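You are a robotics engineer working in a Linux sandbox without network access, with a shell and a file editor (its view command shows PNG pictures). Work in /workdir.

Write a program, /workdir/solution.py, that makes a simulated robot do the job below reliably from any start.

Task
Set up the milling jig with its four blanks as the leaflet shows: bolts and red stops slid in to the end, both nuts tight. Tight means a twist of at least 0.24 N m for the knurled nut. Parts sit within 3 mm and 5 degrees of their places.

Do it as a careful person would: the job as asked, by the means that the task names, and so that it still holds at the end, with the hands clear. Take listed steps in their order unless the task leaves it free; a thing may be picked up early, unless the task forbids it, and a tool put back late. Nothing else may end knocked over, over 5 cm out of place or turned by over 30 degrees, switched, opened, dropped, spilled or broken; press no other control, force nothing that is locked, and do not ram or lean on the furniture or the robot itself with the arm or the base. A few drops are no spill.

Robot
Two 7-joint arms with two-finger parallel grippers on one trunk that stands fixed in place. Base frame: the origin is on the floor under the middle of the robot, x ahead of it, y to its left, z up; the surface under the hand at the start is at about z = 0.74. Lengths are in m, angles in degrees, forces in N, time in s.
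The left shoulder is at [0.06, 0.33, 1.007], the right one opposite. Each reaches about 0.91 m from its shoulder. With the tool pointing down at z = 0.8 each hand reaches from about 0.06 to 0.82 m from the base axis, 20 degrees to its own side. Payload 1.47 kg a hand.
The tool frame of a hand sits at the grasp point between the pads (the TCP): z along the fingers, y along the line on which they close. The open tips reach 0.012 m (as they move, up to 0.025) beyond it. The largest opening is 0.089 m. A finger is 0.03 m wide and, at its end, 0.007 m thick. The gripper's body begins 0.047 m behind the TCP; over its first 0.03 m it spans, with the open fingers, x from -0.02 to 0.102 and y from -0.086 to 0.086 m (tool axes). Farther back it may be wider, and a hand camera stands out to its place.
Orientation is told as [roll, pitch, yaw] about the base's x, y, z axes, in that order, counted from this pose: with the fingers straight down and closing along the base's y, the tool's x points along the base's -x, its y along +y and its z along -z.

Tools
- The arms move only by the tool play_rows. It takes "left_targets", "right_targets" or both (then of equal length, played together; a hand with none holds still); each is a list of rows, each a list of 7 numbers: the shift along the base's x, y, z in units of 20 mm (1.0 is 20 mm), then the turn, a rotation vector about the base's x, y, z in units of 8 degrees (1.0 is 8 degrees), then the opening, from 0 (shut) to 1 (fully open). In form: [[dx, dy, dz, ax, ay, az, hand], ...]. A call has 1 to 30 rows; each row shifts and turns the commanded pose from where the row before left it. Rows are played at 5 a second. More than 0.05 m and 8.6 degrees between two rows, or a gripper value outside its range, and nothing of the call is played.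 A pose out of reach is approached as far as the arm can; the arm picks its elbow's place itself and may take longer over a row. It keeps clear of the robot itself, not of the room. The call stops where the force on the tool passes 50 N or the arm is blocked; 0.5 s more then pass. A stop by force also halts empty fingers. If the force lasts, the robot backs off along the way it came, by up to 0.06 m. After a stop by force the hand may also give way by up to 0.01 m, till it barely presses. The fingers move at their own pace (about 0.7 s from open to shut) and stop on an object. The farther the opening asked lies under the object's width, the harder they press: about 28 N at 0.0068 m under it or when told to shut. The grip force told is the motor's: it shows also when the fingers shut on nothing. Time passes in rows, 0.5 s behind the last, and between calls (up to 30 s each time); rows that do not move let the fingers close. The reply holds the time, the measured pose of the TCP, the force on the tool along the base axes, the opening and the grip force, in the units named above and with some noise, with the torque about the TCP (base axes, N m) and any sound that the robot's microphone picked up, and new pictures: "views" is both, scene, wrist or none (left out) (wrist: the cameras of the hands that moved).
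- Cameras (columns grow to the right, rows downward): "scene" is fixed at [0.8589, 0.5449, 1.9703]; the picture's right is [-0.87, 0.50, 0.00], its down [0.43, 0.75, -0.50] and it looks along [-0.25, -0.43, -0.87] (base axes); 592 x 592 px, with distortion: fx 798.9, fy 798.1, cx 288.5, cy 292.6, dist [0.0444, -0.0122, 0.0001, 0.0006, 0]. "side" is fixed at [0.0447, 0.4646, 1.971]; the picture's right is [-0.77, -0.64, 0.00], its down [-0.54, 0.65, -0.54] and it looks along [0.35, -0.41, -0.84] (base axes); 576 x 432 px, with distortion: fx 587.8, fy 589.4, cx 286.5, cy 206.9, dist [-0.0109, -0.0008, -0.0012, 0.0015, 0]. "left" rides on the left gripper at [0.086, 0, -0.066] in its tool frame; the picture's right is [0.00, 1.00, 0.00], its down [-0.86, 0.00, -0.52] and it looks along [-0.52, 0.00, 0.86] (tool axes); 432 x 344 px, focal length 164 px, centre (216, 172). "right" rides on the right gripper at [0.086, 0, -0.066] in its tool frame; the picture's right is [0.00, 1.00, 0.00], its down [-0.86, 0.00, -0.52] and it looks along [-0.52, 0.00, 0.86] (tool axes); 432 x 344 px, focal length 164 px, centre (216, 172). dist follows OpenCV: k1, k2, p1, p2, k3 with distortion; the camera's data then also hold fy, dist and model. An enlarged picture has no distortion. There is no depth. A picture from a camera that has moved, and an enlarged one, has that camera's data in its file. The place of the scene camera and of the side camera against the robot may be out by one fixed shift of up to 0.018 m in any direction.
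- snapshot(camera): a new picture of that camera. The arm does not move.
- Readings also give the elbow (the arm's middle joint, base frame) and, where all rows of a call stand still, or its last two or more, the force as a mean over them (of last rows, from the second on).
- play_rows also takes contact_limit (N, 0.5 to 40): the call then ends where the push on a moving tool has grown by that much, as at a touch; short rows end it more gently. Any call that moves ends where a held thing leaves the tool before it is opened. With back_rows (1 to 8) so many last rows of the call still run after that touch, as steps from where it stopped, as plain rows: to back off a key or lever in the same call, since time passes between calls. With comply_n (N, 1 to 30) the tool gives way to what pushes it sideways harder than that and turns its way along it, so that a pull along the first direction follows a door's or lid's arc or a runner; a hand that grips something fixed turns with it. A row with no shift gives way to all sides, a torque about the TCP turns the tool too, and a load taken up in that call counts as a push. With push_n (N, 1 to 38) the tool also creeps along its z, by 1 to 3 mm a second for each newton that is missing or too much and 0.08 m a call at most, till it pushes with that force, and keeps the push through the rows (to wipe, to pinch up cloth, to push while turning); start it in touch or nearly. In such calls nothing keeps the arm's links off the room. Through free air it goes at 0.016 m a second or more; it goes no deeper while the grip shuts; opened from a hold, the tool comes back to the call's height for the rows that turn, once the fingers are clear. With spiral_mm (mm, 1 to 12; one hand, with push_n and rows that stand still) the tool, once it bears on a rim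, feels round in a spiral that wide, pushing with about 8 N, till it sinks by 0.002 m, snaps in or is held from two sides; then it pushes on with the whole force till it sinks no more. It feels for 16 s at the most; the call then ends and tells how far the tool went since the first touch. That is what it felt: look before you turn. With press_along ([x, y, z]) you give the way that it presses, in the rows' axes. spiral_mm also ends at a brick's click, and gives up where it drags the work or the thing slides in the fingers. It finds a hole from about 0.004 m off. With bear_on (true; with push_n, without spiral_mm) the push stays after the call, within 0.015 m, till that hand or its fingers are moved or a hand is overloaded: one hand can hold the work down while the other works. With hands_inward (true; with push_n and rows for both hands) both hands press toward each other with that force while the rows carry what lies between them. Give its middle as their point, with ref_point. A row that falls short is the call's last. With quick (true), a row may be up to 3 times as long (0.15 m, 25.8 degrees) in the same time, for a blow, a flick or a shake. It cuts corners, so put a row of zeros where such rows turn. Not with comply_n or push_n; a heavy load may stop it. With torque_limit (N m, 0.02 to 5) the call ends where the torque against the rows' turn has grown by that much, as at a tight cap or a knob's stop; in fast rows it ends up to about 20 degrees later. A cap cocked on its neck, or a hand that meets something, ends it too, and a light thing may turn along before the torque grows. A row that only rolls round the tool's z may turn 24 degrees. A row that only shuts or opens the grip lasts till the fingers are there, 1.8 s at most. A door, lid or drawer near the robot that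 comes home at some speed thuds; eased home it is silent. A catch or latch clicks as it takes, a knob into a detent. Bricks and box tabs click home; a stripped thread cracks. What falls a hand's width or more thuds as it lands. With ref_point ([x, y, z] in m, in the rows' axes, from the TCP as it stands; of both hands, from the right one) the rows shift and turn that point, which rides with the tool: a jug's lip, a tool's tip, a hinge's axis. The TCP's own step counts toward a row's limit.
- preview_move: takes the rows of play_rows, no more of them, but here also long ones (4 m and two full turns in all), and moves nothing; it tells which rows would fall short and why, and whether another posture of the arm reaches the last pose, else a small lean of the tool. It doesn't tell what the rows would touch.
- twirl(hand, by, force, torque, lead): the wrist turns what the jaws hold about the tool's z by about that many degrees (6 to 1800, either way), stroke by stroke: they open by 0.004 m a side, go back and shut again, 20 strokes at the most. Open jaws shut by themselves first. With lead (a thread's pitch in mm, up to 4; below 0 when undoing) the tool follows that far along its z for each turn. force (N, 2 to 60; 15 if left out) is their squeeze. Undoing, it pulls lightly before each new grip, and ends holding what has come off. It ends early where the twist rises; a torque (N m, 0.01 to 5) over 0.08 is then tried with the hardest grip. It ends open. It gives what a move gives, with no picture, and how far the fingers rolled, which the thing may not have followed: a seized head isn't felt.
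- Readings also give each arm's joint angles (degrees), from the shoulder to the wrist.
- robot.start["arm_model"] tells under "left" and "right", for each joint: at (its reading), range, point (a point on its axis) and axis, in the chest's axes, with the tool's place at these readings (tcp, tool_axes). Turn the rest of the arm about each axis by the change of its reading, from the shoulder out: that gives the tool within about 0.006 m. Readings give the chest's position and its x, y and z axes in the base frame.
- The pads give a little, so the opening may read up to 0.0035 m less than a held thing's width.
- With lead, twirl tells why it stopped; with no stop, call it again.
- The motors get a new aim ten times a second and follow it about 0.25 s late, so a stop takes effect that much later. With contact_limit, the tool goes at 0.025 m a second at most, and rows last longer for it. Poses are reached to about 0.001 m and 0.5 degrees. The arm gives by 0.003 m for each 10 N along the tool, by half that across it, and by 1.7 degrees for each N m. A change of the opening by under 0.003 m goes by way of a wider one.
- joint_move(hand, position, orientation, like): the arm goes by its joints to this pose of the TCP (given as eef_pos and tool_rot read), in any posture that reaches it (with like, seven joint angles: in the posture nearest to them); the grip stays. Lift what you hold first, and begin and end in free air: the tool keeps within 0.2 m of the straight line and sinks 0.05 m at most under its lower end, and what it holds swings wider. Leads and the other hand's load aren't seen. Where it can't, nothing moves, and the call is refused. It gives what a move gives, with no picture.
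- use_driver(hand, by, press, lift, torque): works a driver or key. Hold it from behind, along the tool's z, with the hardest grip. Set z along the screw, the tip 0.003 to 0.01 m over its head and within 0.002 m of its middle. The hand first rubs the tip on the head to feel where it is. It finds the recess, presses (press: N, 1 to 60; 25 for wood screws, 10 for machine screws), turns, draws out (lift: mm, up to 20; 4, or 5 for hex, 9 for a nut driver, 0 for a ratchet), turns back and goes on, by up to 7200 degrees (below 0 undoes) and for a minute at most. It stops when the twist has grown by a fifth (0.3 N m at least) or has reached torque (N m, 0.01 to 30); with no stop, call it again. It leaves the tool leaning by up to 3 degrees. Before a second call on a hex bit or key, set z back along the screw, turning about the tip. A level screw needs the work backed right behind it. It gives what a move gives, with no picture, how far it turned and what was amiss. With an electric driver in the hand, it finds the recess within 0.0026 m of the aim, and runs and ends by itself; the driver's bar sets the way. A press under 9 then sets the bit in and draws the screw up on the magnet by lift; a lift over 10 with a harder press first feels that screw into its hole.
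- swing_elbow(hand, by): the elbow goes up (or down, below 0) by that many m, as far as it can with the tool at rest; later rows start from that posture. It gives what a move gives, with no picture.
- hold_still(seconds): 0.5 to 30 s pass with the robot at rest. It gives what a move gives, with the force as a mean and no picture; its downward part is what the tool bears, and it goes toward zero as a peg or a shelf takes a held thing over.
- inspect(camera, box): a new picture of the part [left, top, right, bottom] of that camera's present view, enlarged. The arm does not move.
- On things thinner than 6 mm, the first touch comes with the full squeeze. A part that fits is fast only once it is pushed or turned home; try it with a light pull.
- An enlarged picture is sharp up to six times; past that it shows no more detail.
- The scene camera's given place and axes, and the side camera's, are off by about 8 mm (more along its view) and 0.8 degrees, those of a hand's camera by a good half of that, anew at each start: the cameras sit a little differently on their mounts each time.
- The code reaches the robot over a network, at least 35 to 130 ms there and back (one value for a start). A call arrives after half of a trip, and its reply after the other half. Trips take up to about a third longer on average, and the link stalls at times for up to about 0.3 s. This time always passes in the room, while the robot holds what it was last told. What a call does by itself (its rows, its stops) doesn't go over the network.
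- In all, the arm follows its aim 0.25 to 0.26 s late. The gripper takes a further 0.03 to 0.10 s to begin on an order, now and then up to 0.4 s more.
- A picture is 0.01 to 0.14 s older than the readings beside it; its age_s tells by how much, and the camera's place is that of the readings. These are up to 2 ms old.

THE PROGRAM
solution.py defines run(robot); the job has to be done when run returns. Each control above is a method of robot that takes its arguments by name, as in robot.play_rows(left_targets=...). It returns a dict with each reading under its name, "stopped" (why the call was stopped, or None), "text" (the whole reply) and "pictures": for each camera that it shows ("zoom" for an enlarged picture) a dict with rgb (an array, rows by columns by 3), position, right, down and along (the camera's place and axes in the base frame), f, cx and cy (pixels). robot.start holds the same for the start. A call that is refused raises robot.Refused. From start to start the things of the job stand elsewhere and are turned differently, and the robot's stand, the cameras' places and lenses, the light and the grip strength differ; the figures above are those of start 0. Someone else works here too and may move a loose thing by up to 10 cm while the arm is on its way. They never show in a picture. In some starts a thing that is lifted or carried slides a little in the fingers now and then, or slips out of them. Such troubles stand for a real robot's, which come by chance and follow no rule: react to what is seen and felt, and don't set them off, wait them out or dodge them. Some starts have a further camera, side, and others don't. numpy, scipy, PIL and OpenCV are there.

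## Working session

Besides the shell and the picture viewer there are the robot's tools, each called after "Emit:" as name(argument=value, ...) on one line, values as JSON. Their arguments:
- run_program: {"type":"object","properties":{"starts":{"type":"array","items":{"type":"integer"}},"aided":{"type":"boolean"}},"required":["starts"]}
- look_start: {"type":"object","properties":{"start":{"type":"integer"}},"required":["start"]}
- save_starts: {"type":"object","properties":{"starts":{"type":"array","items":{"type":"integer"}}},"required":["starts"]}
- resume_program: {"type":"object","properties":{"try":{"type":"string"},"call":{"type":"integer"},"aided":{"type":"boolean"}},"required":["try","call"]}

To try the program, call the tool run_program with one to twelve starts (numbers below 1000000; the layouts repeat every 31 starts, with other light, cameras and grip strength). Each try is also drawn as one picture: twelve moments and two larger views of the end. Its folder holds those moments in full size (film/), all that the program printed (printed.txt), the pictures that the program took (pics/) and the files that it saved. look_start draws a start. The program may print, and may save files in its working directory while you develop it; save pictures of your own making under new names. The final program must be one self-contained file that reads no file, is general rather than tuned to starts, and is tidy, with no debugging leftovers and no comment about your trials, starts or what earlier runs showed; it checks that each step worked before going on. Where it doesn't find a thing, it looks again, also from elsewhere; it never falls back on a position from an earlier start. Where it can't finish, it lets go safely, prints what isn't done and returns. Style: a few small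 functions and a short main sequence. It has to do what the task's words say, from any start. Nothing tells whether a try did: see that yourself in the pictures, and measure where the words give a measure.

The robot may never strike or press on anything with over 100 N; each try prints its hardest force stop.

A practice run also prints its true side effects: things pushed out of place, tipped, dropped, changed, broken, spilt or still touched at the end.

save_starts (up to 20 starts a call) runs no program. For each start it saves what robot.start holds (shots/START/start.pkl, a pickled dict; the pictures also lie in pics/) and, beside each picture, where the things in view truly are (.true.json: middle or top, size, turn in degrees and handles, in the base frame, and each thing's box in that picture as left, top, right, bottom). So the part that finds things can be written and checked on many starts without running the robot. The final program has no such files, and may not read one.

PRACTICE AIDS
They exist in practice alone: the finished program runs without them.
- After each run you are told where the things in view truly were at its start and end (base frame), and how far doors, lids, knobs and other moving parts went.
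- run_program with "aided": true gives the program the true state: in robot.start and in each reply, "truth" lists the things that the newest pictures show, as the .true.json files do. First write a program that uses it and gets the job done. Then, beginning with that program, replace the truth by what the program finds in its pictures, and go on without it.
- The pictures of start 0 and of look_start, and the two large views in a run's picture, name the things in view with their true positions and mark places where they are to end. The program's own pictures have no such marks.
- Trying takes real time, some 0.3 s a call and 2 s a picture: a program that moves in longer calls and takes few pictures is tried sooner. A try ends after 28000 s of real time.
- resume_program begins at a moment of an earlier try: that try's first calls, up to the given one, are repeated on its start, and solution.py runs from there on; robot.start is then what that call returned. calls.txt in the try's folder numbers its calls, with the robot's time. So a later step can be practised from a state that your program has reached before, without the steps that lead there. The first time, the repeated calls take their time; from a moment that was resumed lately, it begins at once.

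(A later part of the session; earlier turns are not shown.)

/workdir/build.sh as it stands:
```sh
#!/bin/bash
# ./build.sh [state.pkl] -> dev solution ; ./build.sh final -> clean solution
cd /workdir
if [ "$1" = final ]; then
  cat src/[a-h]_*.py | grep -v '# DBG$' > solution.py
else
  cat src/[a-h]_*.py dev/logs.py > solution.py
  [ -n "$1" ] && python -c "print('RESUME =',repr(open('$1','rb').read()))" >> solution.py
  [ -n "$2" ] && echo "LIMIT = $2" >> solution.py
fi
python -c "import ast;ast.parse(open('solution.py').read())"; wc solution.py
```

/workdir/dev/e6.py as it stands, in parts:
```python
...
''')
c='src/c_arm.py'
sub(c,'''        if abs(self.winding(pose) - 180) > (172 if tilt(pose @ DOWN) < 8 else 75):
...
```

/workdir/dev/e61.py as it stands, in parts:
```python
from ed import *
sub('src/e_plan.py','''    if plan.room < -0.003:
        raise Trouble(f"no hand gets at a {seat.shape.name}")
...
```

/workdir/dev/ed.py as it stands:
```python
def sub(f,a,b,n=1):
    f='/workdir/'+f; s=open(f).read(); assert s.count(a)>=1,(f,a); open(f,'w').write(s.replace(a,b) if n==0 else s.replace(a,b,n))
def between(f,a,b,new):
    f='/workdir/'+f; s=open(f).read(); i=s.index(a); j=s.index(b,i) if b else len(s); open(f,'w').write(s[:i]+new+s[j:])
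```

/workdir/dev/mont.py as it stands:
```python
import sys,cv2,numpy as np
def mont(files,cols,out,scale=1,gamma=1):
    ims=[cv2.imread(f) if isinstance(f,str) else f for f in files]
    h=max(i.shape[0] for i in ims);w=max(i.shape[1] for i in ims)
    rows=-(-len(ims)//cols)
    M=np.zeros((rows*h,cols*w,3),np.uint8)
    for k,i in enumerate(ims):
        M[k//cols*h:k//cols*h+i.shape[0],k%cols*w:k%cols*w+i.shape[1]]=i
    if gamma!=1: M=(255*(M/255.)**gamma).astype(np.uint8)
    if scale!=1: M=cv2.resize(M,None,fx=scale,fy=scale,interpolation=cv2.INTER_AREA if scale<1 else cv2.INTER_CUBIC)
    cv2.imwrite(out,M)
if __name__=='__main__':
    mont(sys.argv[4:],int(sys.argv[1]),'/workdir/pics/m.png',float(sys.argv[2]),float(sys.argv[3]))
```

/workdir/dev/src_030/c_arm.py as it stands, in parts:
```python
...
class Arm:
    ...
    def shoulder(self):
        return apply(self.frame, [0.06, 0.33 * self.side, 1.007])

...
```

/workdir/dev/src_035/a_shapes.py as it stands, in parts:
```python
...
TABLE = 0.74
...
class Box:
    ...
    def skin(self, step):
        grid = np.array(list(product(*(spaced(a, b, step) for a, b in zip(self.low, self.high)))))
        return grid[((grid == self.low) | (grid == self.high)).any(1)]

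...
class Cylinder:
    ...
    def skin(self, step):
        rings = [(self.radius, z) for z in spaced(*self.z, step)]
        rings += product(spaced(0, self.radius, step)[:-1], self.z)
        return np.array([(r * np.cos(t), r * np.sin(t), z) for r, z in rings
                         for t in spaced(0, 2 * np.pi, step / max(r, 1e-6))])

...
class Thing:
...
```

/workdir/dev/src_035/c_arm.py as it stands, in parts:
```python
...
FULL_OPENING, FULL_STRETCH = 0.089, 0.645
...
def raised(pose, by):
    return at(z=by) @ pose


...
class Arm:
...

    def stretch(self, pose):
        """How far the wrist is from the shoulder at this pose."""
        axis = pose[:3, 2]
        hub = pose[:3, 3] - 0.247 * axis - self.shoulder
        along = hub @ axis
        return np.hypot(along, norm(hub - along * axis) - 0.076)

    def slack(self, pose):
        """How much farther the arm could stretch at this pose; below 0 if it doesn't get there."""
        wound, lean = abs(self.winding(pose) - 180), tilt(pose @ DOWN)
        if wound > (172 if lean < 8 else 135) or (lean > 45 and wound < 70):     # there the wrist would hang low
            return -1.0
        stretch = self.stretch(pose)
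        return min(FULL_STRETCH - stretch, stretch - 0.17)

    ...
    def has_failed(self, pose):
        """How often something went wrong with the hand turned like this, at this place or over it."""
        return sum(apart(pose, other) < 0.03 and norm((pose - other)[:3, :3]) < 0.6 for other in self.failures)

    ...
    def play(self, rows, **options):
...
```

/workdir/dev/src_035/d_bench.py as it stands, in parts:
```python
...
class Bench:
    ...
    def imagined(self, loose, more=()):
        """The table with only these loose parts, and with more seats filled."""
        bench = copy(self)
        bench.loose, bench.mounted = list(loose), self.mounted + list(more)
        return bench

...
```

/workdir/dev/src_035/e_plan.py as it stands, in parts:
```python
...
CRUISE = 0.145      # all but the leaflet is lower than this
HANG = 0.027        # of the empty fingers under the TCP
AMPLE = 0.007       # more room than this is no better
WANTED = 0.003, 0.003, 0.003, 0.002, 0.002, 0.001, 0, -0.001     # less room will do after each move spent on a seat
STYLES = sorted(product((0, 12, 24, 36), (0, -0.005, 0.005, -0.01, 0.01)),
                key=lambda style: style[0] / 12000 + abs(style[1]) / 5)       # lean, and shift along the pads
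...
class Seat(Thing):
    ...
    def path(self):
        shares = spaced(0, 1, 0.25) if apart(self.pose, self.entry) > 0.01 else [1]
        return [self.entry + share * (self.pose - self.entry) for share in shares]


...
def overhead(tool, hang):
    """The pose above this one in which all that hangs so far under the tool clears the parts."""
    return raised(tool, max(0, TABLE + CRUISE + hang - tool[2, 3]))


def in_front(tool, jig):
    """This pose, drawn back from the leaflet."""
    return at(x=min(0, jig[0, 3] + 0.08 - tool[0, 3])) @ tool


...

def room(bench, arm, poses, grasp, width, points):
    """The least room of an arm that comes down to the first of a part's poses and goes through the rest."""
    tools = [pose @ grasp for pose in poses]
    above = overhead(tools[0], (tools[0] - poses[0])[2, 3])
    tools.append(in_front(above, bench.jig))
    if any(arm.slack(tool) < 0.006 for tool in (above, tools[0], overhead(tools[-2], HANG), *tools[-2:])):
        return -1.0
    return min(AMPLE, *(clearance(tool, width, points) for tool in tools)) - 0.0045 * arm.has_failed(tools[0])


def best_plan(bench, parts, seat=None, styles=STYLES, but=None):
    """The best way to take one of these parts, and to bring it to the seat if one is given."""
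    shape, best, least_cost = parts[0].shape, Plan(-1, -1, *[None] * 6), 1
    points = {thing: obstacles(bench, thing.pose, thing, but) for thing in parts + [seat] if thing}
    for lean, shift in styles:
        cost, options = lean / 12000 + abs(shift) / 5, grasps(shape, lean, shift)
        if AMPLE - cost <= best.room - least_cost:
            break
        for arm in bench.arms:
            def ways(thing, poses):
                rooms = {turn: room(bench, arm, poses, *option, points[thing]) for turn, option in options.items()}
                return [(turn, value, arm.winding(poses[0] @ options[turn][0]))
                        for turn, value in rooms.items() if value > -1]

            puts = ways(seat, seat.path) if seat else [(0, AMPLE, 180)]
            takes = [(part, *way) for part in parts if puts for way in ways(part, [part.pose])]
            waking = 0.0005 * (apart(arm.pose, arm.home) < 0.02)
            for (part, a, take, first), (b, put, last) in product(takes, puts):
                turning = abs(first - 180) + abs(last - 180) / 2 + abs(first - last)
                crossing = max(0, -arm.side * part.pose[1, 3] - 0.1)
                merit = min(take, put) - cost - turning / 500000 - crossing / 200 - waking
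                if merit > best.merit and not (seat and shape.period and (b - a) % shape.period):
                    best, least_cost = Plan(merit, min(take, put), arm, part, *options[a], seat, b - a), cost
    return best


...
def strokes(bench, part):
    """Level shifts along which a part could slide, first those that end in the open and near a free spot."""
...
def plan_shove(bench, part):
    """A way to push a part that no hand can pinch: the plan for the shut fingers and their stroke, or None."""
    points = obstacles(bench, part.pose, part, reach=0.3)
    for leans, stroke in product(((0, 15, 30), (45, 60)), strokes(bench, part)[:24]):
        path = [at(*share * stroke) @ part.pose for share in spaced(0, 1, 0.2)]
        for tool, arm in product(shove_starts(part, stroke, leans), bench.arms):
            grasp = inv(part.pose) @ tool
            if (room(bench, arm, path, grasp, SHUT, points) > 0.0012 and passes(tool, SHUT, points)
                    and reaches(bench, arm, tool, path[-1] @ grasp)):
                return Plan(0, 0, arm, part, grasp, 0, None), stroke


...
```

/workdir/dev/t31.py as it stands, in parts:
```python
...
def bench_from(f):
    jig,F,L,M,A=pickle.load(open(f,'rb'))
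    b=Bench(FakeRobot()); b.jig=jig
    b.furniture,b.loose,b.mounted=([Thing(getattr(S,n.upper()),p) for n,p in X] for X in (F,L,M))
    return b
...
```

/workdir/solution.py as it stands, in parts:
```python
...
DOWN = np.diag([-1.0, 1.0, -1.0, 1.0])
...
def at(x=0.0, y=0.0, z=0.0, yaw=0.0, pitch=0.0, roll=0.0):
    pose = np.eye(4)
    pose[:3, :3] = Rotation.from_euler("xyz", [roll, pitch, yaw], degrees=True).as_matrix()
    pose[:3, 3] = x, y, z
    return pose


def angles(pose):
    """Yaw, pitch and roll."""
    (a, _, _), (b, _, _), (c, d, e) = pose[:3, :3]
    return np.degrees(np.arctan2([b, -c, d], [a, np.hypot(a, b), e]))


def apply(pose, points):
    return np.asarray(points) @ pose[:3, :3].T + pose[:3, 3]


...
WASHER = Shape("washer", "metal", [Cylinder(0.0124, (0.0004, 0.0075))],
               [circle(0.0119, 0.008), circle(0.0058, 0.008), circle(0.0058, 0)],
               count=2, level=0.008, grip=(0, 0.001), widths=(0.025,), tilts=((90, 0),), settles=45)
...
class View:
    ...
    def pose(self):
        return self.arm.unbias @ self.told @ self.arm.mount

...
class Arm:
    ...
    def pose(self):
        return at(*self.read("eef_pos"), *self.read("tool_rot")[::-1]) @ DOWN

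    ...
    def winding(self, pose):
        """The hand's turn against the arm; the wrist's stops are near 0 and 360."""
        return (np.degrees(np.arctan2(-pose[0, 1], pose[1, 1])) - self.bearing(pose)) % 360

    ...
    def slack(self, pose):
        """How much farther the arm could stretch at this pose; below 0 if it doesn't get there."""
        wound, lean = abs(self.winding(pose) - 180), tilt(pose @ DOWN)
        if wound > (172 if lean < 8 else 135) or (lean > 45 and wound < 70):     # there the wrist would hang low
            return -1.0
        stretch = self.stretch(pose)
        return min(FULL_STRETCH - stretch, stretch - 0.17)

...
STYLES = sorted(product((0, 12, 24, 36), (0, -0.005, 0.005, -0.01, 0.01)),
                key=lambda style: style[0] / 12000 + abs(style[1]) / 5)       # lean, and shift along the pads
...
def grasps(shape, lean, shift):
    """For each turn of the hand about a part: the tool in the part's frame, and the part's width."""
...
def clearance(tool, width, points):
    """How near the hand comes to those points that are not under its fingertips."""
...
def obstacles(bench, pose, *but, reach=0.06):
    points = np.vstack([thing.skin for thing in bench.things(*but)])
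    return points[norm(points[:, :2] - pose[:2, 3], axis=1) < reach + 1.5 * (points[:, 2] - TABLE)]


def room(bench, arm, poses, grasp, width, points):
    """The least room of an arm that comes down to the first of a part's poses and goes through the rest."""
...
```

View /workdir/runs/036_start27/film.png

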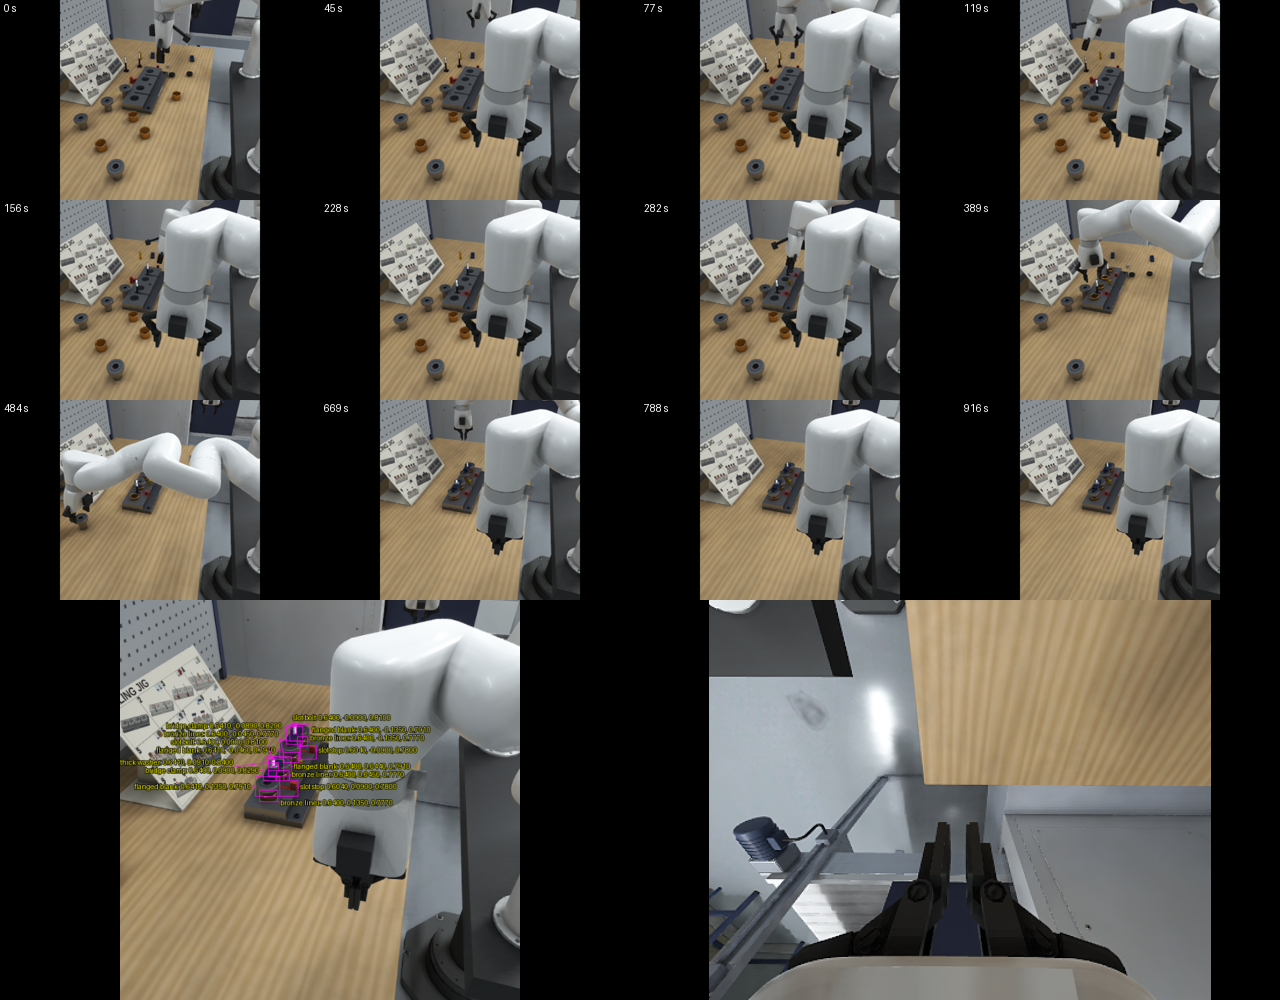

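```bash
cd /workdir && cp solution.py dev/final_036.py && rm -rf dev/src_036 && cp -r src dev/src_036; ls runs/036_start27 runs/036_start27/pics | head -20; ls runs/036_start27/pics | wc -l; tail -150 runs/036_start27/calls.txt | cut -c1-170 | head -70
```

```text
runs/036_start27:
calls.txt
film
film.png
pics
printed.txt
solution.py

runs/036_start27/pics:
000_left.json
000_left.png
000_right.json
000_right.png
000_scene.json
000_scene.png
000_side.json
000_side.png
004_left.json
004_left.png
006_left.json
234
317 583.8 s play_rows
318 583.9 s inspect
319 585.4 s play_rows
320 590.2 s play_rows
321 592.1 s play_rows
322 593.3 s play_rows
323 593.4 s inspect
324 595.9 s play_rows
325 596.0 s snapshot
326 597.1 s play_rows
327 598.8 s play_rows
328 598.9 s inspect
329 600.0 s play_rows
330 602.7 s play_rows
331 603.8 s play_rows
332 607.6 s play_rows
333 607.8 s inspect
334 609.1 s play_rows
335 613.5 s play_rows
336 614.9 s play_rows
337 616.2 s play_rows
338 616.3 s inspect
339 621.2 s play_rows
340 628.3 s preview_move
341 632.8 s play_rows
342 634.6 s play_rows
343 636.7 s play_rows
344 640.8 s play_rows
345 642.3 s play_rows
346 644.1 s play_rows
347 645.1 s play_rows
348 646.3 s play_rows
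349 646.5 s snapshot
350 651.5 s play_rows
351 652.5 s play_rows
352 652.7 s inspect
353 657.7 s play_rows
354 658.8 s play_rows
355 658.9 s inspect
356 660.8 s play_rows
357 662.7 s joint_move
358 664.6 s play_rows
359 665.6 s play_rows
360 665.8 s snapshot
361 667.8 s play_rows
362 668.8 s play_rows
363 668.9 s inspect
364 674.0 s play_rows
365 675.0 s play_rows
366 675.2 s inspect
367 679.1 s play_rows
368 686.8 s preview_move
369 691.2 s play_rows
370 693.0 s play_rows
371 695.1 s play_rows
372 699.2 s play_rows
373 700.7 s play_rows
374 702.5 s play_rows
375 703.6 s play_rows
376 704.8 s play_rows
377 707.2 s play_rows
378 708.5 s joint_move
379 708.6 s snapshot
380 712.0 s play_rows
381 713.0 s play_rows
382 713.1 s snapshot
383 715.1 s play_rows
384 716.2 s play_rows
385 716.3 s inspect
386 721.4 s play_rows
```

Emit:
look_start(start=27)

```text
clock: 0.0
left_eef_pos: [0.5054, 0.1046, 1.0138]
left_tool_rot: [0.0, 0.0, 0.0]
left_ft_force: [-1.4, 0.1, 0.7]
left_moment: [0.0, 0.01, 0.02]
left_opening: 0.089
left_grip_force: 0.0
left_joint angles: [5.2, 4.5, 22.5, 104.2, -1.8, 71.6, -151.8]
left_elbow: [0.1285, 0.3063, 1.2925]
right_eef_pos: [0.4188, -0.2786, 1.0863]
right_tool_rot: [0.0, 0.0, 0.0]
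right_ft_force: [0.5, 1.0, 0.5]
right_moment: [-0.01, 0.0, 0.0]
right_opening: 0.089
right_grip_force: 0.1
right_joint angles: [86.3, -47.0, -50.2, 116.7, -34.4, 96.4, -137.4]
right_elbow: [0.0872, -0.524, 1.2318]
chest position: [0.0, 0.0002, 1.007]
chest axes: [[1.0, 0.0004, 0.0], [-0.0004, 1.0, 0.0], [0.0, 0.0, 1.0]]
pictures: runs/037_start27/pics/000_scene.png, runs/037_start27/pics/000_right.png, runs/037_start27/pics/000_left.png, runs/037_start27/pics/000_side.png
```

```bash
cd /workdir && ls runs/036_start27/pics | grep png | sed -n '8,22p;88,104p' | tr '\n' ' '; python - <<'EOF'
import cv2,glob,sys
sys.path.insert(0,'/workdir/dev')
from mont import mont
P='/workdir/runs/036_start27/pics/'
a=cv2.imread(P+'000_scene.png'); b=cv2.imread(P+'000_side.png')
fs=sorted(f for f in glob.glob(P+'*.png') if 345<int(f.split('/')[-1][:3])<390)
print(fs)
import numpy as np
ims=[cv2.resize(x,(560,446)) for x in [a,b]+[cv2.imread(f) for f in fs[:4]]]
mont(ims,3,'/workdir/pics/m.png')
EOF
```

```text
011_left.png 013_left.png 015_left.png 018_zoom.png 020_zoom.png 023_zoom.png 028_right.png 031_right.png 033_right.png 036_right.png 038_right.png 040_right.png 043_zoom.png 045_zoom.png 048_zoom.png 366_zoom.png 368_right.png 371_zoom.png 377_zoom.png 382_zoom.png 394_right.png 397_zoom.png 400_zoom.png 405_right.png 409_zoom.png 412_zoom.png 426_right.png 429_right.png 432_zoom.png 435_zoom.png 440_right.png 446_right.png ['/workdir/runs/036_start27/pics/353_right.png', '/workdir/runs/036_start27/pics/356_zoom.png', '/workdir/runs/036_start27/pics/361_zoom.png', '/workdir/runs/036_start27/pics/366_zoom.png', '/workdir/runs/036_start27/pics/368_right.png', '/workdir/runs/036_start27/pics/371_zoom.png', '/workdir/runs/036_start27/pics/377_zoom.png', '/workdir/runs/036_start27/pics/382_zoom.png']
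```

View /workdir/pics/m.png

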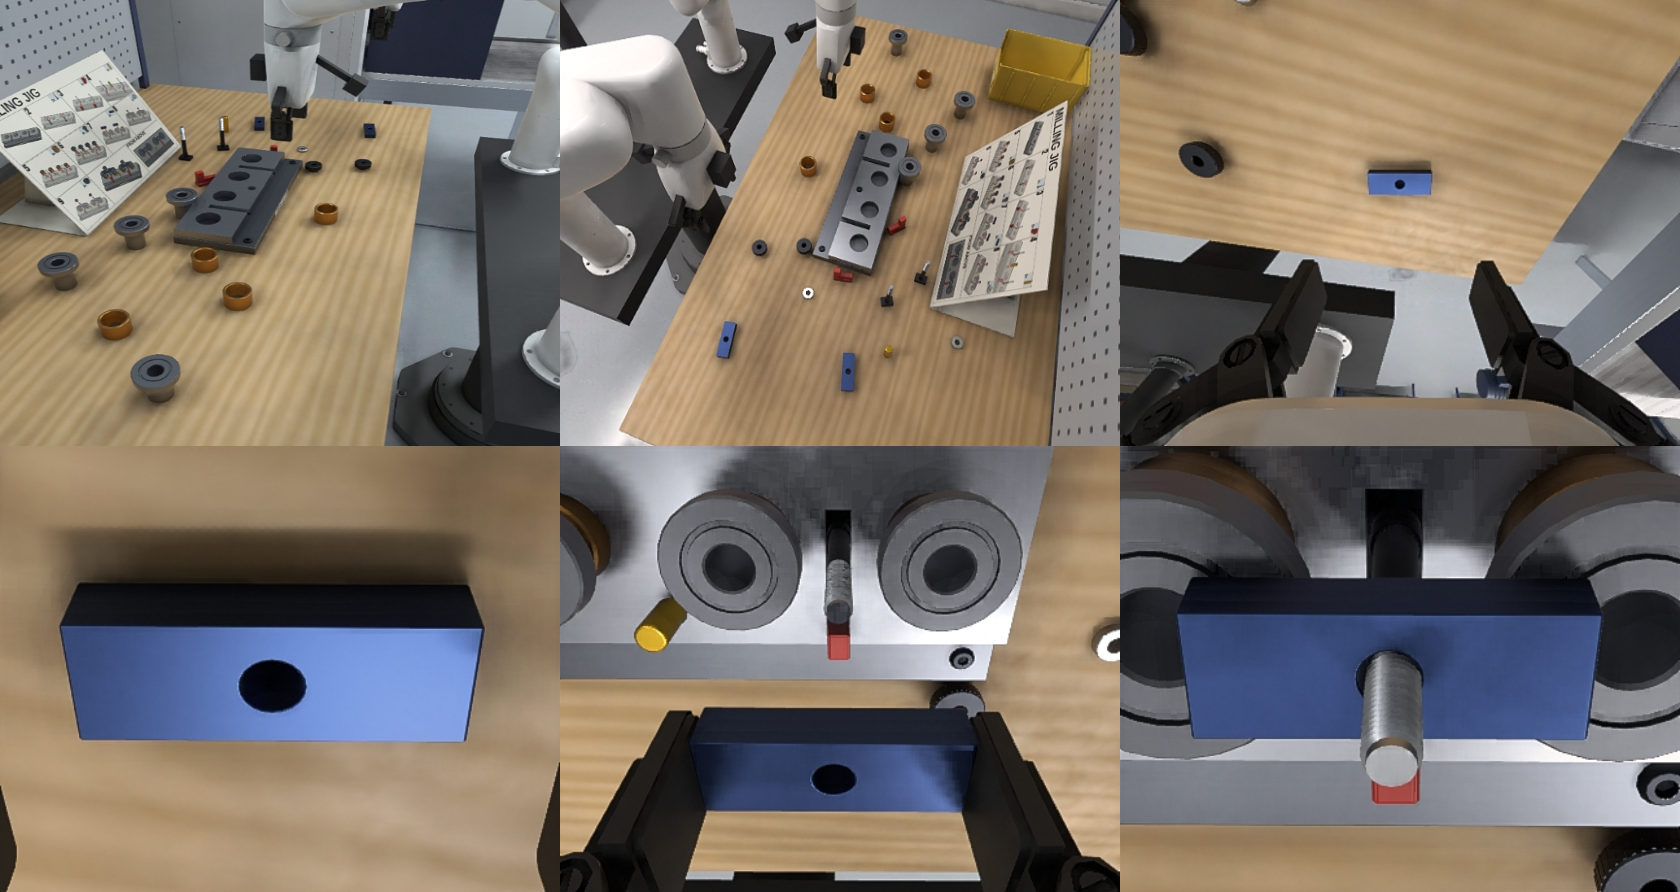

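```bash
cd /workdir && ./build.sh "" 1 && tail -1 solution.py
```

```text
 2104 12657 99465 solution.py
LIMIT = 1
```

Emit:
run_program(starts=[27,23])

```text
start 27: the program ran to its end; ended at 122 s after 62 calls; force stops 0; side effects: none; picture: runs/038_start27/film.png
truly, at the start (base frame, m): bronze liner middle [0.447, 0.035, 0.757], turned 144.0 degrees; flanged blank middle [0.706, 0.089, 0.771], turned 115.0 degrees; bronze liner middle [0.673, 0.429, 0.757], turned -46.0 degrees; flanged blank middle [0.747, 0.211, 0.771], turned -112.0 degrees; bronze liner middle [0.609, 0.241, 0.757], turned -139.0 degrees; flanged blank middle [0.563, 0.525, 0.771], turned -19.0 degrees; bronze liner middle [0.527, 0.322, 0.757], turned -72.0 degrees; flanged blank middle [0.801, 0.347, 0.771], turned -21.0 degrees; slot bolt middle [0.801, -0.157, 0.79], turned -92.0 degrees; slot stop middle [0.714, -0.053, 0.76], turned 136.0 degrees; bridge clamp middle [0.698, -0.399, 0.747], turned 105.0 degrees; thick washer middle [0.908, -0.268, 0.744], turned 87.0 degrees; slot bolt middle [0.739, -0.232, 0.79], turned -66.0 degrees; slot stop middle [0.625, -0.209, 0.76], turned -80.0 degrees; bridge clamp middle [0.425, -0.424, 0.747], turned -79.0 degrees; thick washer middle [0.56, -0.272, 0.744], turned 79.0 degrees
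truly, at the end (base frame, m): bronze liner middle [0.447, 0.035, 0.757], turned 144.0 degrees; flanged blank middle [0.706, 0.089, 0.771], turned 115.0 degrees; bronze liner middle [0.673, 0.429, 0.757], turned -46.0 degrees; flanged blank middle [0.747, 0.211, 0.771], turned -112.0 degrees; bronze liner middle [0.609, 0.241, 0.757], turned -139.0 degrees; flanged blank middle [0.563, 0.525, 0.771], turned -19.0 degrees; bronze liner middle [0.527, 0.322, 0.757], turned -72.0 degrees; flanged blank middle [0.801, 0.347, 0.771], turned -21.0 degrees; slot bolt middle [0.801, -0.157, 0.79], turned -92.0 degrees; slot stop middle [0.714, -0.053, 0.76], turned 136.0 degrees; bridge clamp middle [0.698, -0.399, 0.747], turned 105.0 degrees; thick washer middle [0.908, -0.268, 0.744], turned 87.0 degrees; slot bolt middle [0.64, 0.09, 0.81], turned -89.0 degrees; slot stop middle [0.625, -0.209, 0.76], turned -80.0 degrees; bridge clamp middle [0.425, -0.424, 0.747], turned -79.0 degrees; thick washer middle [0.56, -0.272, 0.744], turned 79.0 degrees
The jig is set up.

start 23: the program ran to its end; ended at 121 s after 63 calls; force stops 0; side effects: none; picture: runs/038_start23/film.png
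truly, at the start (base frame, m): bronze liner middle [0.496, -0.015, 0.757], turned 131.0 degrees; flanged blank middle [0.713, -0.02, 0.771], turned -9.0 degrees; bronze liner middle [0.536, 0.29, 0.757], turned -87.0 degrees; flanged blank middle [0.626, 0.073, 0.771], turned -139.0 degrees; bronze liner middle [0.79, 0.082, 0.757], turned 141.0 degrees; flanged blank middle [0.717, -0.153, 0.771], turned -146.0 degrees; bronze liner middle [0.441, 0.065, 0.757], turned -8.0 degrees; flanged blank middle [0.689, 0.258, 0.771], turned -21.0 degrees; slot bolt middle [0.665, -0.417, 0.79], turned -90.0 degrees; slot stop middle [0.719, -0.294, 0.76], turned -129.0 degrees; bridge clamp middle [0.454, -0.152, 0.747], turned -105.0 degrees; thick washer middle [0.891, -0.444, 0.744], turned 72.0 degrees; slot bolt middle [0.73, -0.446, 0.79], turned -74.0 degrees; slot stop middle [0.754, -0.503, 0.76], turned 145.0 degrees; bridge clamp middle [0.398, -0.426, 0.747], turned 115.0 degrees; thick washer middle [0.764, -0.578, 0.744], turned 167.0 degrees
truly, at the end (base frame, m): bronze liner middle [0.496, -0.015, 0.757], turned 131.0 degrees; flanged blank middle [0.713, -0.02, 0.771], turned -9.0 degrees; bronze liner middle [0.536, 0.29, 0.757], turned -87.0 degrees; flanged blank middle [0.626, 0.073, 0.771], turned -139.0 degrees; bronze liner middle [0.79, 0.082, 0.757], turned 141.0 degrees; flanged blank middle [0.717, -0.153, 0.771], turned -146.0 degrees; bronze liner middle [0.441, 0.065, 0.757], turned -8.0 degrees; flanged blank middle [0.689, 0.258, 0.771], turned -21.0 degrees; slot bolt middle [0.64, -0.06, 0.81], turned -91.0 degrees; slot stop middle [0.719, -0.294, 0.76], turned -129.0 degrees; bridge clamp middle [0.454, -0.152, 0.747], turned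 -105.0 degrees; thick washer middle [0.891, -0.444, 0.744], turned 72.0 degrees; slot bolt middle [0.73, -0.446, 0.79], turned -74.0 degrees; slot stop middle [0.754, -0.503, 0.76], turned 145.0 degrees; bridge clamp middle [0.398, -0.426, 0.747], turned 115.0 degrees; thick washer middle [0.764, -0.578, 0.744], turned 167.0 degrees
The jig is set up.
```

```bash
cd /workdir && cp dev/final_036.py solution.py && cd dev && cat > t32.py <<'EOF'
from t31 import *
b=bench_from(sorted(glob.glob('/workdir/runs/038_start27/state*'))[0])
print(b.jig[:2,3],[(f.shape.name,f.pose[:2,3],angles(f.pose)) for f in b.furniture])
w=max((p for p in b.loose if p.shape is WASHER),key=lambda p:p.pose[0,3]); print(w.pose[:2,3], apply(inv(b.furniture[0].pose@at(pitch=-30)),w.pose[:3,3]))
b.loose=[w]; arm=b.arms[1]
pts=obstacles(b,w.pose,w)
for lean,shift in STYLES:
    o=grasps(WASHER,lean,shift)
    if not o: print(lean,shift,'none'); continue
    r={t:(room(b,arm,[w.pose],*g,pts),arm.slack(w.pose@g[0]),clearance(w.pose@g[0],g[1],pts)) for t,g in o.items()}
    t=max(r,key=lambda t:r[t][:2]); print(lean,shift,t,np.array(r[t]),angles(w.pose@o[t][0]@DOWN),arm.winding(w.pose@o[t][0]))
EOF
python t32.py
```

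```text
[0.6402 0.0002] [('leaflet', array([ 0.844 , -0.0087]), array([ 0.0491, 30.    ,  0.    ])), ('bin', array([0.988 , 0.5021]), array([ 1.9895, -0.    ,  0.    ]))]
[ 0.9081 -0.2675] [ 0.0639 -0.2589  0.    ]
0 0 20 [-1.     -0.1294 -0.0145] [20. -0.  0.] 15.786386378537696
0 -0.005 350 [-1.     -0.1246 -0.0119] [-10.  -0.   0.] 345.7031953328584
0 0.005 180 [-1.     -0.1244 -0.0122] [180.  -0.   0.] 175.7614880117781
12 0 none
0 -0.01 350 [-1.     -0.1197 -0.0119] [-10.  -0.   0.] 345.6190453850059
0 0.01 180 [-1.     -0.1194 -0.0121] [180.  -0.   0.] 175.73629419215968
12 -0.005 180 [-1.     -0.0797 -0.0103] [180.  12.   0.] 175.78531645880437
12 0.005 none
24 0 none
12 -0.01 180 [-1.     -0.0847 -0.0117] [180.  12.   0.] 175.80993697022112
12 0.01 none
24 -0.005 none
24 0.005 none
36 0 none
24 -0.01 180 [-1.     -0.0369 -0.01  ] [180.  24.   0.] 175.7853753853284
24 0.01 none
36 -0.005 none
36 0.005 none
36 -0.01 180 [-1.      0.0005 -0.0074] [180.  36.   0.] 175.76275840644388
36 0.01 none
```

```bash
cd /workdir/dev && cat > t32.py <<'EOF'
from t31 import *
for st in (27,23):
  b=bench_from(sorted(glob.glob(f'/workdir/runs/038_start{st}/state*'))[0])
  w=max((p for p in b.loose if p.shape is WASHER),key=lambda p:p.pose[0,3])
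  b.loose=[w]; arm=b.arms[1]
  pts=obstacles(b,w.pose,w)
  print(st,w.pose[:2,3])
  for lean,shift in ((36,-.01),(44,-.01),(52,-.01),(60,-.008)):
    o=grasps(WASHER,lean,shift)
    print(lean,' '.join('%d:%.0f/%.0f/%.0f'%(t,max(-99,1e3*room(b,arm,[w.pose],*g,pts)),1e3*(FULL_STRETCH-arm.stretch(w.pose@g[0])),min(99,1e3*clearance(w.pose@g[0],g[1],pts))) for t,g in o.items() if 160<=t<=220))
EOF
python t32.py; grep -h "PLAN" ../runs/03[1-5]*/log.txt | grep -v shove | grep -E "lean (2|3|4)[0-9]" | cut -c17-140 | sort -k2,2 -k12,12 | awk '{print $2,$3}' | uniq -c; grep -h "PLAN" ../runs/0[23][0-9]*/log.txt | grep -E "lean 36" | cut -c17-140 | head
```

```text
27 [ 0.9081 -0.2675]
36 160:-99/-10/-12 170:-99/-3/-8 180:-99/0/-7 190:-99/0/-3 200:-99/-4/2 210:-99/-12/6 220:-99/-24/-1
44 160:-8/7/-8 170:-11/14/-11 180:-6/18/-6 190:-0/17/-0 200:6/13/6 210:-99/5/6 220:-99/-9/4
52 160:-99/18/-11 170:-99/25/-6 180:-99/28/-2 190:-99/28/4 200:-99/25/11 210:-99/17/14 220:-99/2/18
60 160:-99/27/-10 170:-99/32/-7 180:-99/32/1 190:-99/33/8 200:-99/32/13 210:-99/25/17 220:-99/11/19
23 [ 0.8906 -0.4437]
36 160:-6/10/-6 170:-3/13/-3 180:-1/12/-1 190:3/7/3 200:-99/-2/3 210:-99/-15/2 220:-99/-32/3
44 160:-6/27/-6 170:-3/30/-3 180:2/29/2 190:6/24/6 200:7/14/7 210:-99/-0/7 220:-99/-20/5
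52 160:-99/38/-5 170:-99/40/-0 180:-99/39/5 190:-99/35/7 200:-99/26/8 210:-99/11/7 220:-99/-11/7
60 160:-99/44/-3 170:-99/44/1 180:-99/44/5 190:-99/43/7 200:-99/35/8 210:-99/19/7 220:-99/-5/10
      2 blank left
      2 blank right
      3 blank left
      2 blank right
      1 bolt right
     15 clamp right
      9 liner left
      4 nut right
      6 pin right
      3 stop right
      6 washer right
PLAN liner  left  room  7.0 from [0.87  0.308] yaw  180 lean 36 w 44 shift 0 psi 181 -> [0.43  0.125] yaw  150 psi 178 ASIDE
PLAN clamp  right room  5.2 from [ 0.829 -0.266] yaw  166 lean 36 w 26 shift 10 psi 161 -> [ 0.64  -0.045] yaw  -90 psi 244 
PLAN blank  left  room  7.0 from [0.9   0.295] yaw  160 lean 36 w 58 shift 0 psi 162 -> [0.695 0.138] yaw  140 psi 157 
PLAN washer right room  6.5 from [ 0.814 -0.041] yaw -120 lean 36 w 25 shift 10 psi 219 -> [ 0.694 -0.087] yaw -120 psi 219 
PLAN clamp  right room  7.0 from [ 0.872 -0.218] yaw -150 lean 36 w 72 shift 10 psi 201 -> [ 0.592 -0.101] yaw -180 psi 156 
PLAN liner  left  room  7.0 from [0.874 0.309] yaw  180 lean 36 w 44 shift 0 psi 182 -> [0.43  0.129] yaw  150 psi 179 ASIDE
PLAN liner  left  room  3.9 from [0.834 0.317] yaw  130 lean 36 w 44 shift 0 psi 130 -> [0.422 0.097] yaw  100 psi 131 ASIDE
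PLAN blank  left  room  7.0 from [0.896 0.288] yaw  160 lean 36 w 58 shift 0 psi 162 -> [0.69 0.13] yaw  140 psi 157 
PLAN washer right room  6.4 from [ 0.81  -0.049] yaw -120 lean 36 w 25 shift 10 psi 219 -> [ 0.691 -0.095] yaw -120 psi 219 
PLAN clamp  right room  7.0 from [ 0.872 -0.208] yaw -152 lean 36 w 72 shift 10 psi 200 -> [ 0.592 -0.088] yaw  180 psi 156 
```

```bash
cd /workdir/dev && cat > e63.py <<'EOF'
from ed import *
between('src/c_arm.py','    def stretch(self, pose):','    def slack(self, pose):','''    def wrist(self, pose):
        """Where the wrist is at this pose: behind the tool, and off its axis toward the shoulder."""
        axis = pose[:3, 2]
        hub = pose[:3, 3] - 0.247 * axis
        across = self.shoulder - hub - axis * ((self.shoulder - hub) @ axis)
        return hub + 0.076 * across / norm(across)

    def stretch(self, pose):
        return norm(self.wrist(pose) - self.shoulder)

''')
sub('src/c_arm.py','(lean > 45 and wound < 70)','(lean > 54 and wound < 70)')
sub('src/e_plan.py','product((0, 12, 24, 36),','product((0, 12, 24, 36, 44, 52),')
sub('src/e_plan.py','''AMPLE = 0.007 ''','''WRIST = 0.05        # its radius
AMPLE = 0.007 ''')
between('src/e_plan.py','def room(bench, arm,','def best_plan(','''def hangs_low(bench, wrist):
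    """Whether a wrist at this point would come down on a part."""
    return wrist[2] - WRIST < TABLE + CRUISE and any(
        norm((part.middle - wrist)[:2]) < 0.15 and wrist[2] - WRIST < part.skin[:, 2].max()
        for part in bench.loose + bench.mounted)


def room(bench, arm, poses, grasp, width, points):
    """The least room of an arm that comes down to the first of a part's poses and goes through the rest."""
    tools = [pose @ grasp for pose in poses]
    first, last, above = tools[0], tools[-1], overhead(tools[0], (tools[0] - poses[0])[2, 3])
    tools += [(first + above) / 2, in_front(above, bench.jig)]
    if (any(arm.slack(tool) < 0.006 for tool in (above, first, overhead(last, HANG), last, tools[-1]))
            or hangs_low(bench, arm.wrist(first))):
        return -1.0
    return min(AMPLE, *(clearance(tool, width, points) for tool in tools)) - 0.0045 * arm.has_failed(first)


''')
sub('src/e_plan.py','''    """A way to push a part that no hand can pinch: the plan for the shut fingers and their stroke, or None."""
    points = obstacles(bench, part.pose, part, reach=0.3)
    for leans, stroke in product(((0, 15, 30), (45, 60)), strokes(bench, part)[:24]):''','''    """A way to push a part that no hand can pinch: the plan for the shut fingers and their stroke, or None."""
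    def helps(stroke):
        return part.toppled or best_plan(bench, [Thing(part.shape, at(*stroke) @ part.pose)], but=part).room > 0.003

    points = obstacles(bench, part.pose, part, reach=0.3)
    for leans, stroke in product(((0, 15, 30), (45, 60)), islice(filter(helps, strokes(bench, part)), 24)):''')
EOF
python e63.py && cat > t32.py <<'EOF'
from t31 import *
for st in (27,23):
  b=bench_from(sorted(glob.glob(f'/workdir/runs/038_start{st}/state*'))[0]); t=time.time()
  w=max((p for p in b.loose if p.shape is WASHER),key=lambda p:p.pose[0,3])
  p=best_plan(b.imagined([w]),[w]); pts=b.furniture[0].skin
  print([round(1e3*clearance(raised(p.tool,h),p.width,pts)) for h in np.arange(0,.17,.02)],p.arm.wrist(p.tool))
  import io,contextlib
  f=io.StringIO()
  with contextlib.redirect_stdout(f): r=play(b,np.random.default_rng(1),True)
  print('\n'.join(l for l in f.getvalue().split('\n') if 'lean  0' not in l and l),r,time.time()-t)
EOF
python t32.py
```

```text
[11, 11, 13, 14, 11, 12, 12, 19, 28] [ 0.6652 -0.3075  0.8724]
bolt   right room  7.0 from [ 0.739 -0.232] yaw -167 lean 12 w 10 shift 0 psi 185 -> [0.64 0.09] yaw  170 psi 134 
bolt   right room  7.0 from [ 0.802 -0.157] yaw -160 lean 24 w 10 shift 0 psi 187 -> [ 0.64 -0.09] yaw -160 psi 178 
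stop   right room  7.0 from [ 0.714 -0.053] yaw  136 lean 24 w 16 shift 10 psi 112 -> [ 0.43 -0.08] yaw  -90 psi 235 ASIDE
pin    right room  7.0 from [ 0.769 -0.338] yaw  180 lean 12 w 16 shift 0 psi 181 -> [0.6 0. ] yaw -150 psi 179 
blank  left  room  7.0 from [0.564 0.525] yaw  180 lean 12 w 58 shift 10 psi 158 -> [ 0.64  -0.135] yaw  110 psi 148 
blank  left  room  7.0 from [0.748 0.21 ] yaw  110 lean 12 w 58 shift 0 psi 120 -> [0.64  0.045] yaw   90 psi 116 
blank  left  room  7.0 from [0.802 0.347] yaw  170 lean 12 w 58 shift 0 psi 169 -> [0.64  0.135] yaw  140 psi 158 
clamp  right room  7.0 from [ 0.699 -0.399] yaw -165 lean 12 w 72 shift 0 psi 201 -> [0.64 0.09] yaw -180 psi 144 
washer right room  7.0 from [ 0.56  -0.272] yaw -170 lean 12 w 25 shift 5 psi 183 -> [0.64 0.09] yaw -140 psi 184 
washer right room  7.0 from [ 0.908 -0.268] yaw -160 lean 52 w 25 shift 10 psi 196 -> [ 0.64 -0.09] yaw -140 psi 198  ([('stop', 1), ('stop', 1)], 0.007, '') 3.910367012023926
[7, 6, 8, 7, 12, 19, 28, 36, 43] [ 0.6684 -0.4654  0.9112]
stop   right room  7.0 from [ 0.754 -0.503] yaw  145 lean 44 w 16 shift 0 psi 157 -> [ 0.39 -0.07] yaw  -90 psi 232 ASIDE
liner  left  room  7.0 from [0.791 0.081] yaw  160 lean 24 w 44 shift 0 psi 179 -> [0.43 0.01] yaw  140 psi 181 ASIDE
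blank  right room  7.0 from [ 0.714 -0.02 ] yaw  180 lean 12 w 58 shift 0 psi 154 -> [ 0.64  -0.195] yaw  140 psi 127 
blank  right room  7.0 from [0.626 0.074] yaw -110 lean 12 w 58 shift 0 psi 215 -> [ 0.64  -0.105] yaw -130 psi 209 
washer right room  7.0 from [ 0.765 -0.578] yaw  160 lean 12 w 25 shift 5 psi 179 -> [ 0.64 -0.06] yaw -160 psi 175 
washer right room  7.0 from [ 0.891 -0.444] yaw -160 lean 44 w 25 shift 10 psi 208 -> [ 0.64 -0.24] yaw -150 psi 201 
nut    right room  7.0 from [ 0.817 -0.446] yaw  170 lean 24 w 36 shift 0 psi 179 -> [ 0.43 -0.19] yaw -160 psi 179 ASIDE ([('stop', 1), ('stop', 1), ('liner', 1), ('liner', 1), ('nut', 1)], np.float64(0.004204074305068896), '') 9.58692216873169
```

```bash
cd /workdir/dev && python - <<'EOF'
from ed import *
sub('src/e_plan.py','or hangs_low(bench, arm.wrist(first))):','or any(hangs_low(bench, arm.wrist(tool)) for tool in (first, last))):')
EOF
(timeout 200 python t31.py 25 100 > /tmp/a.txt 2>&1 & timeout 200 python t31.py 25 200 > /tmp/b.txt 2>&1; wait); cat /tmp/a.txt /tmp/b.txt | wc -l;  cat /tmp/a.txt /tmp/b.txt | grep -E "[a-z][3-9]|worst -|CYCLE|no |Error|Trace" | head; rm -f log.txt; cd .. && ./build.sh
```

```text
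50
  2118  12758 100216 solution.py
```

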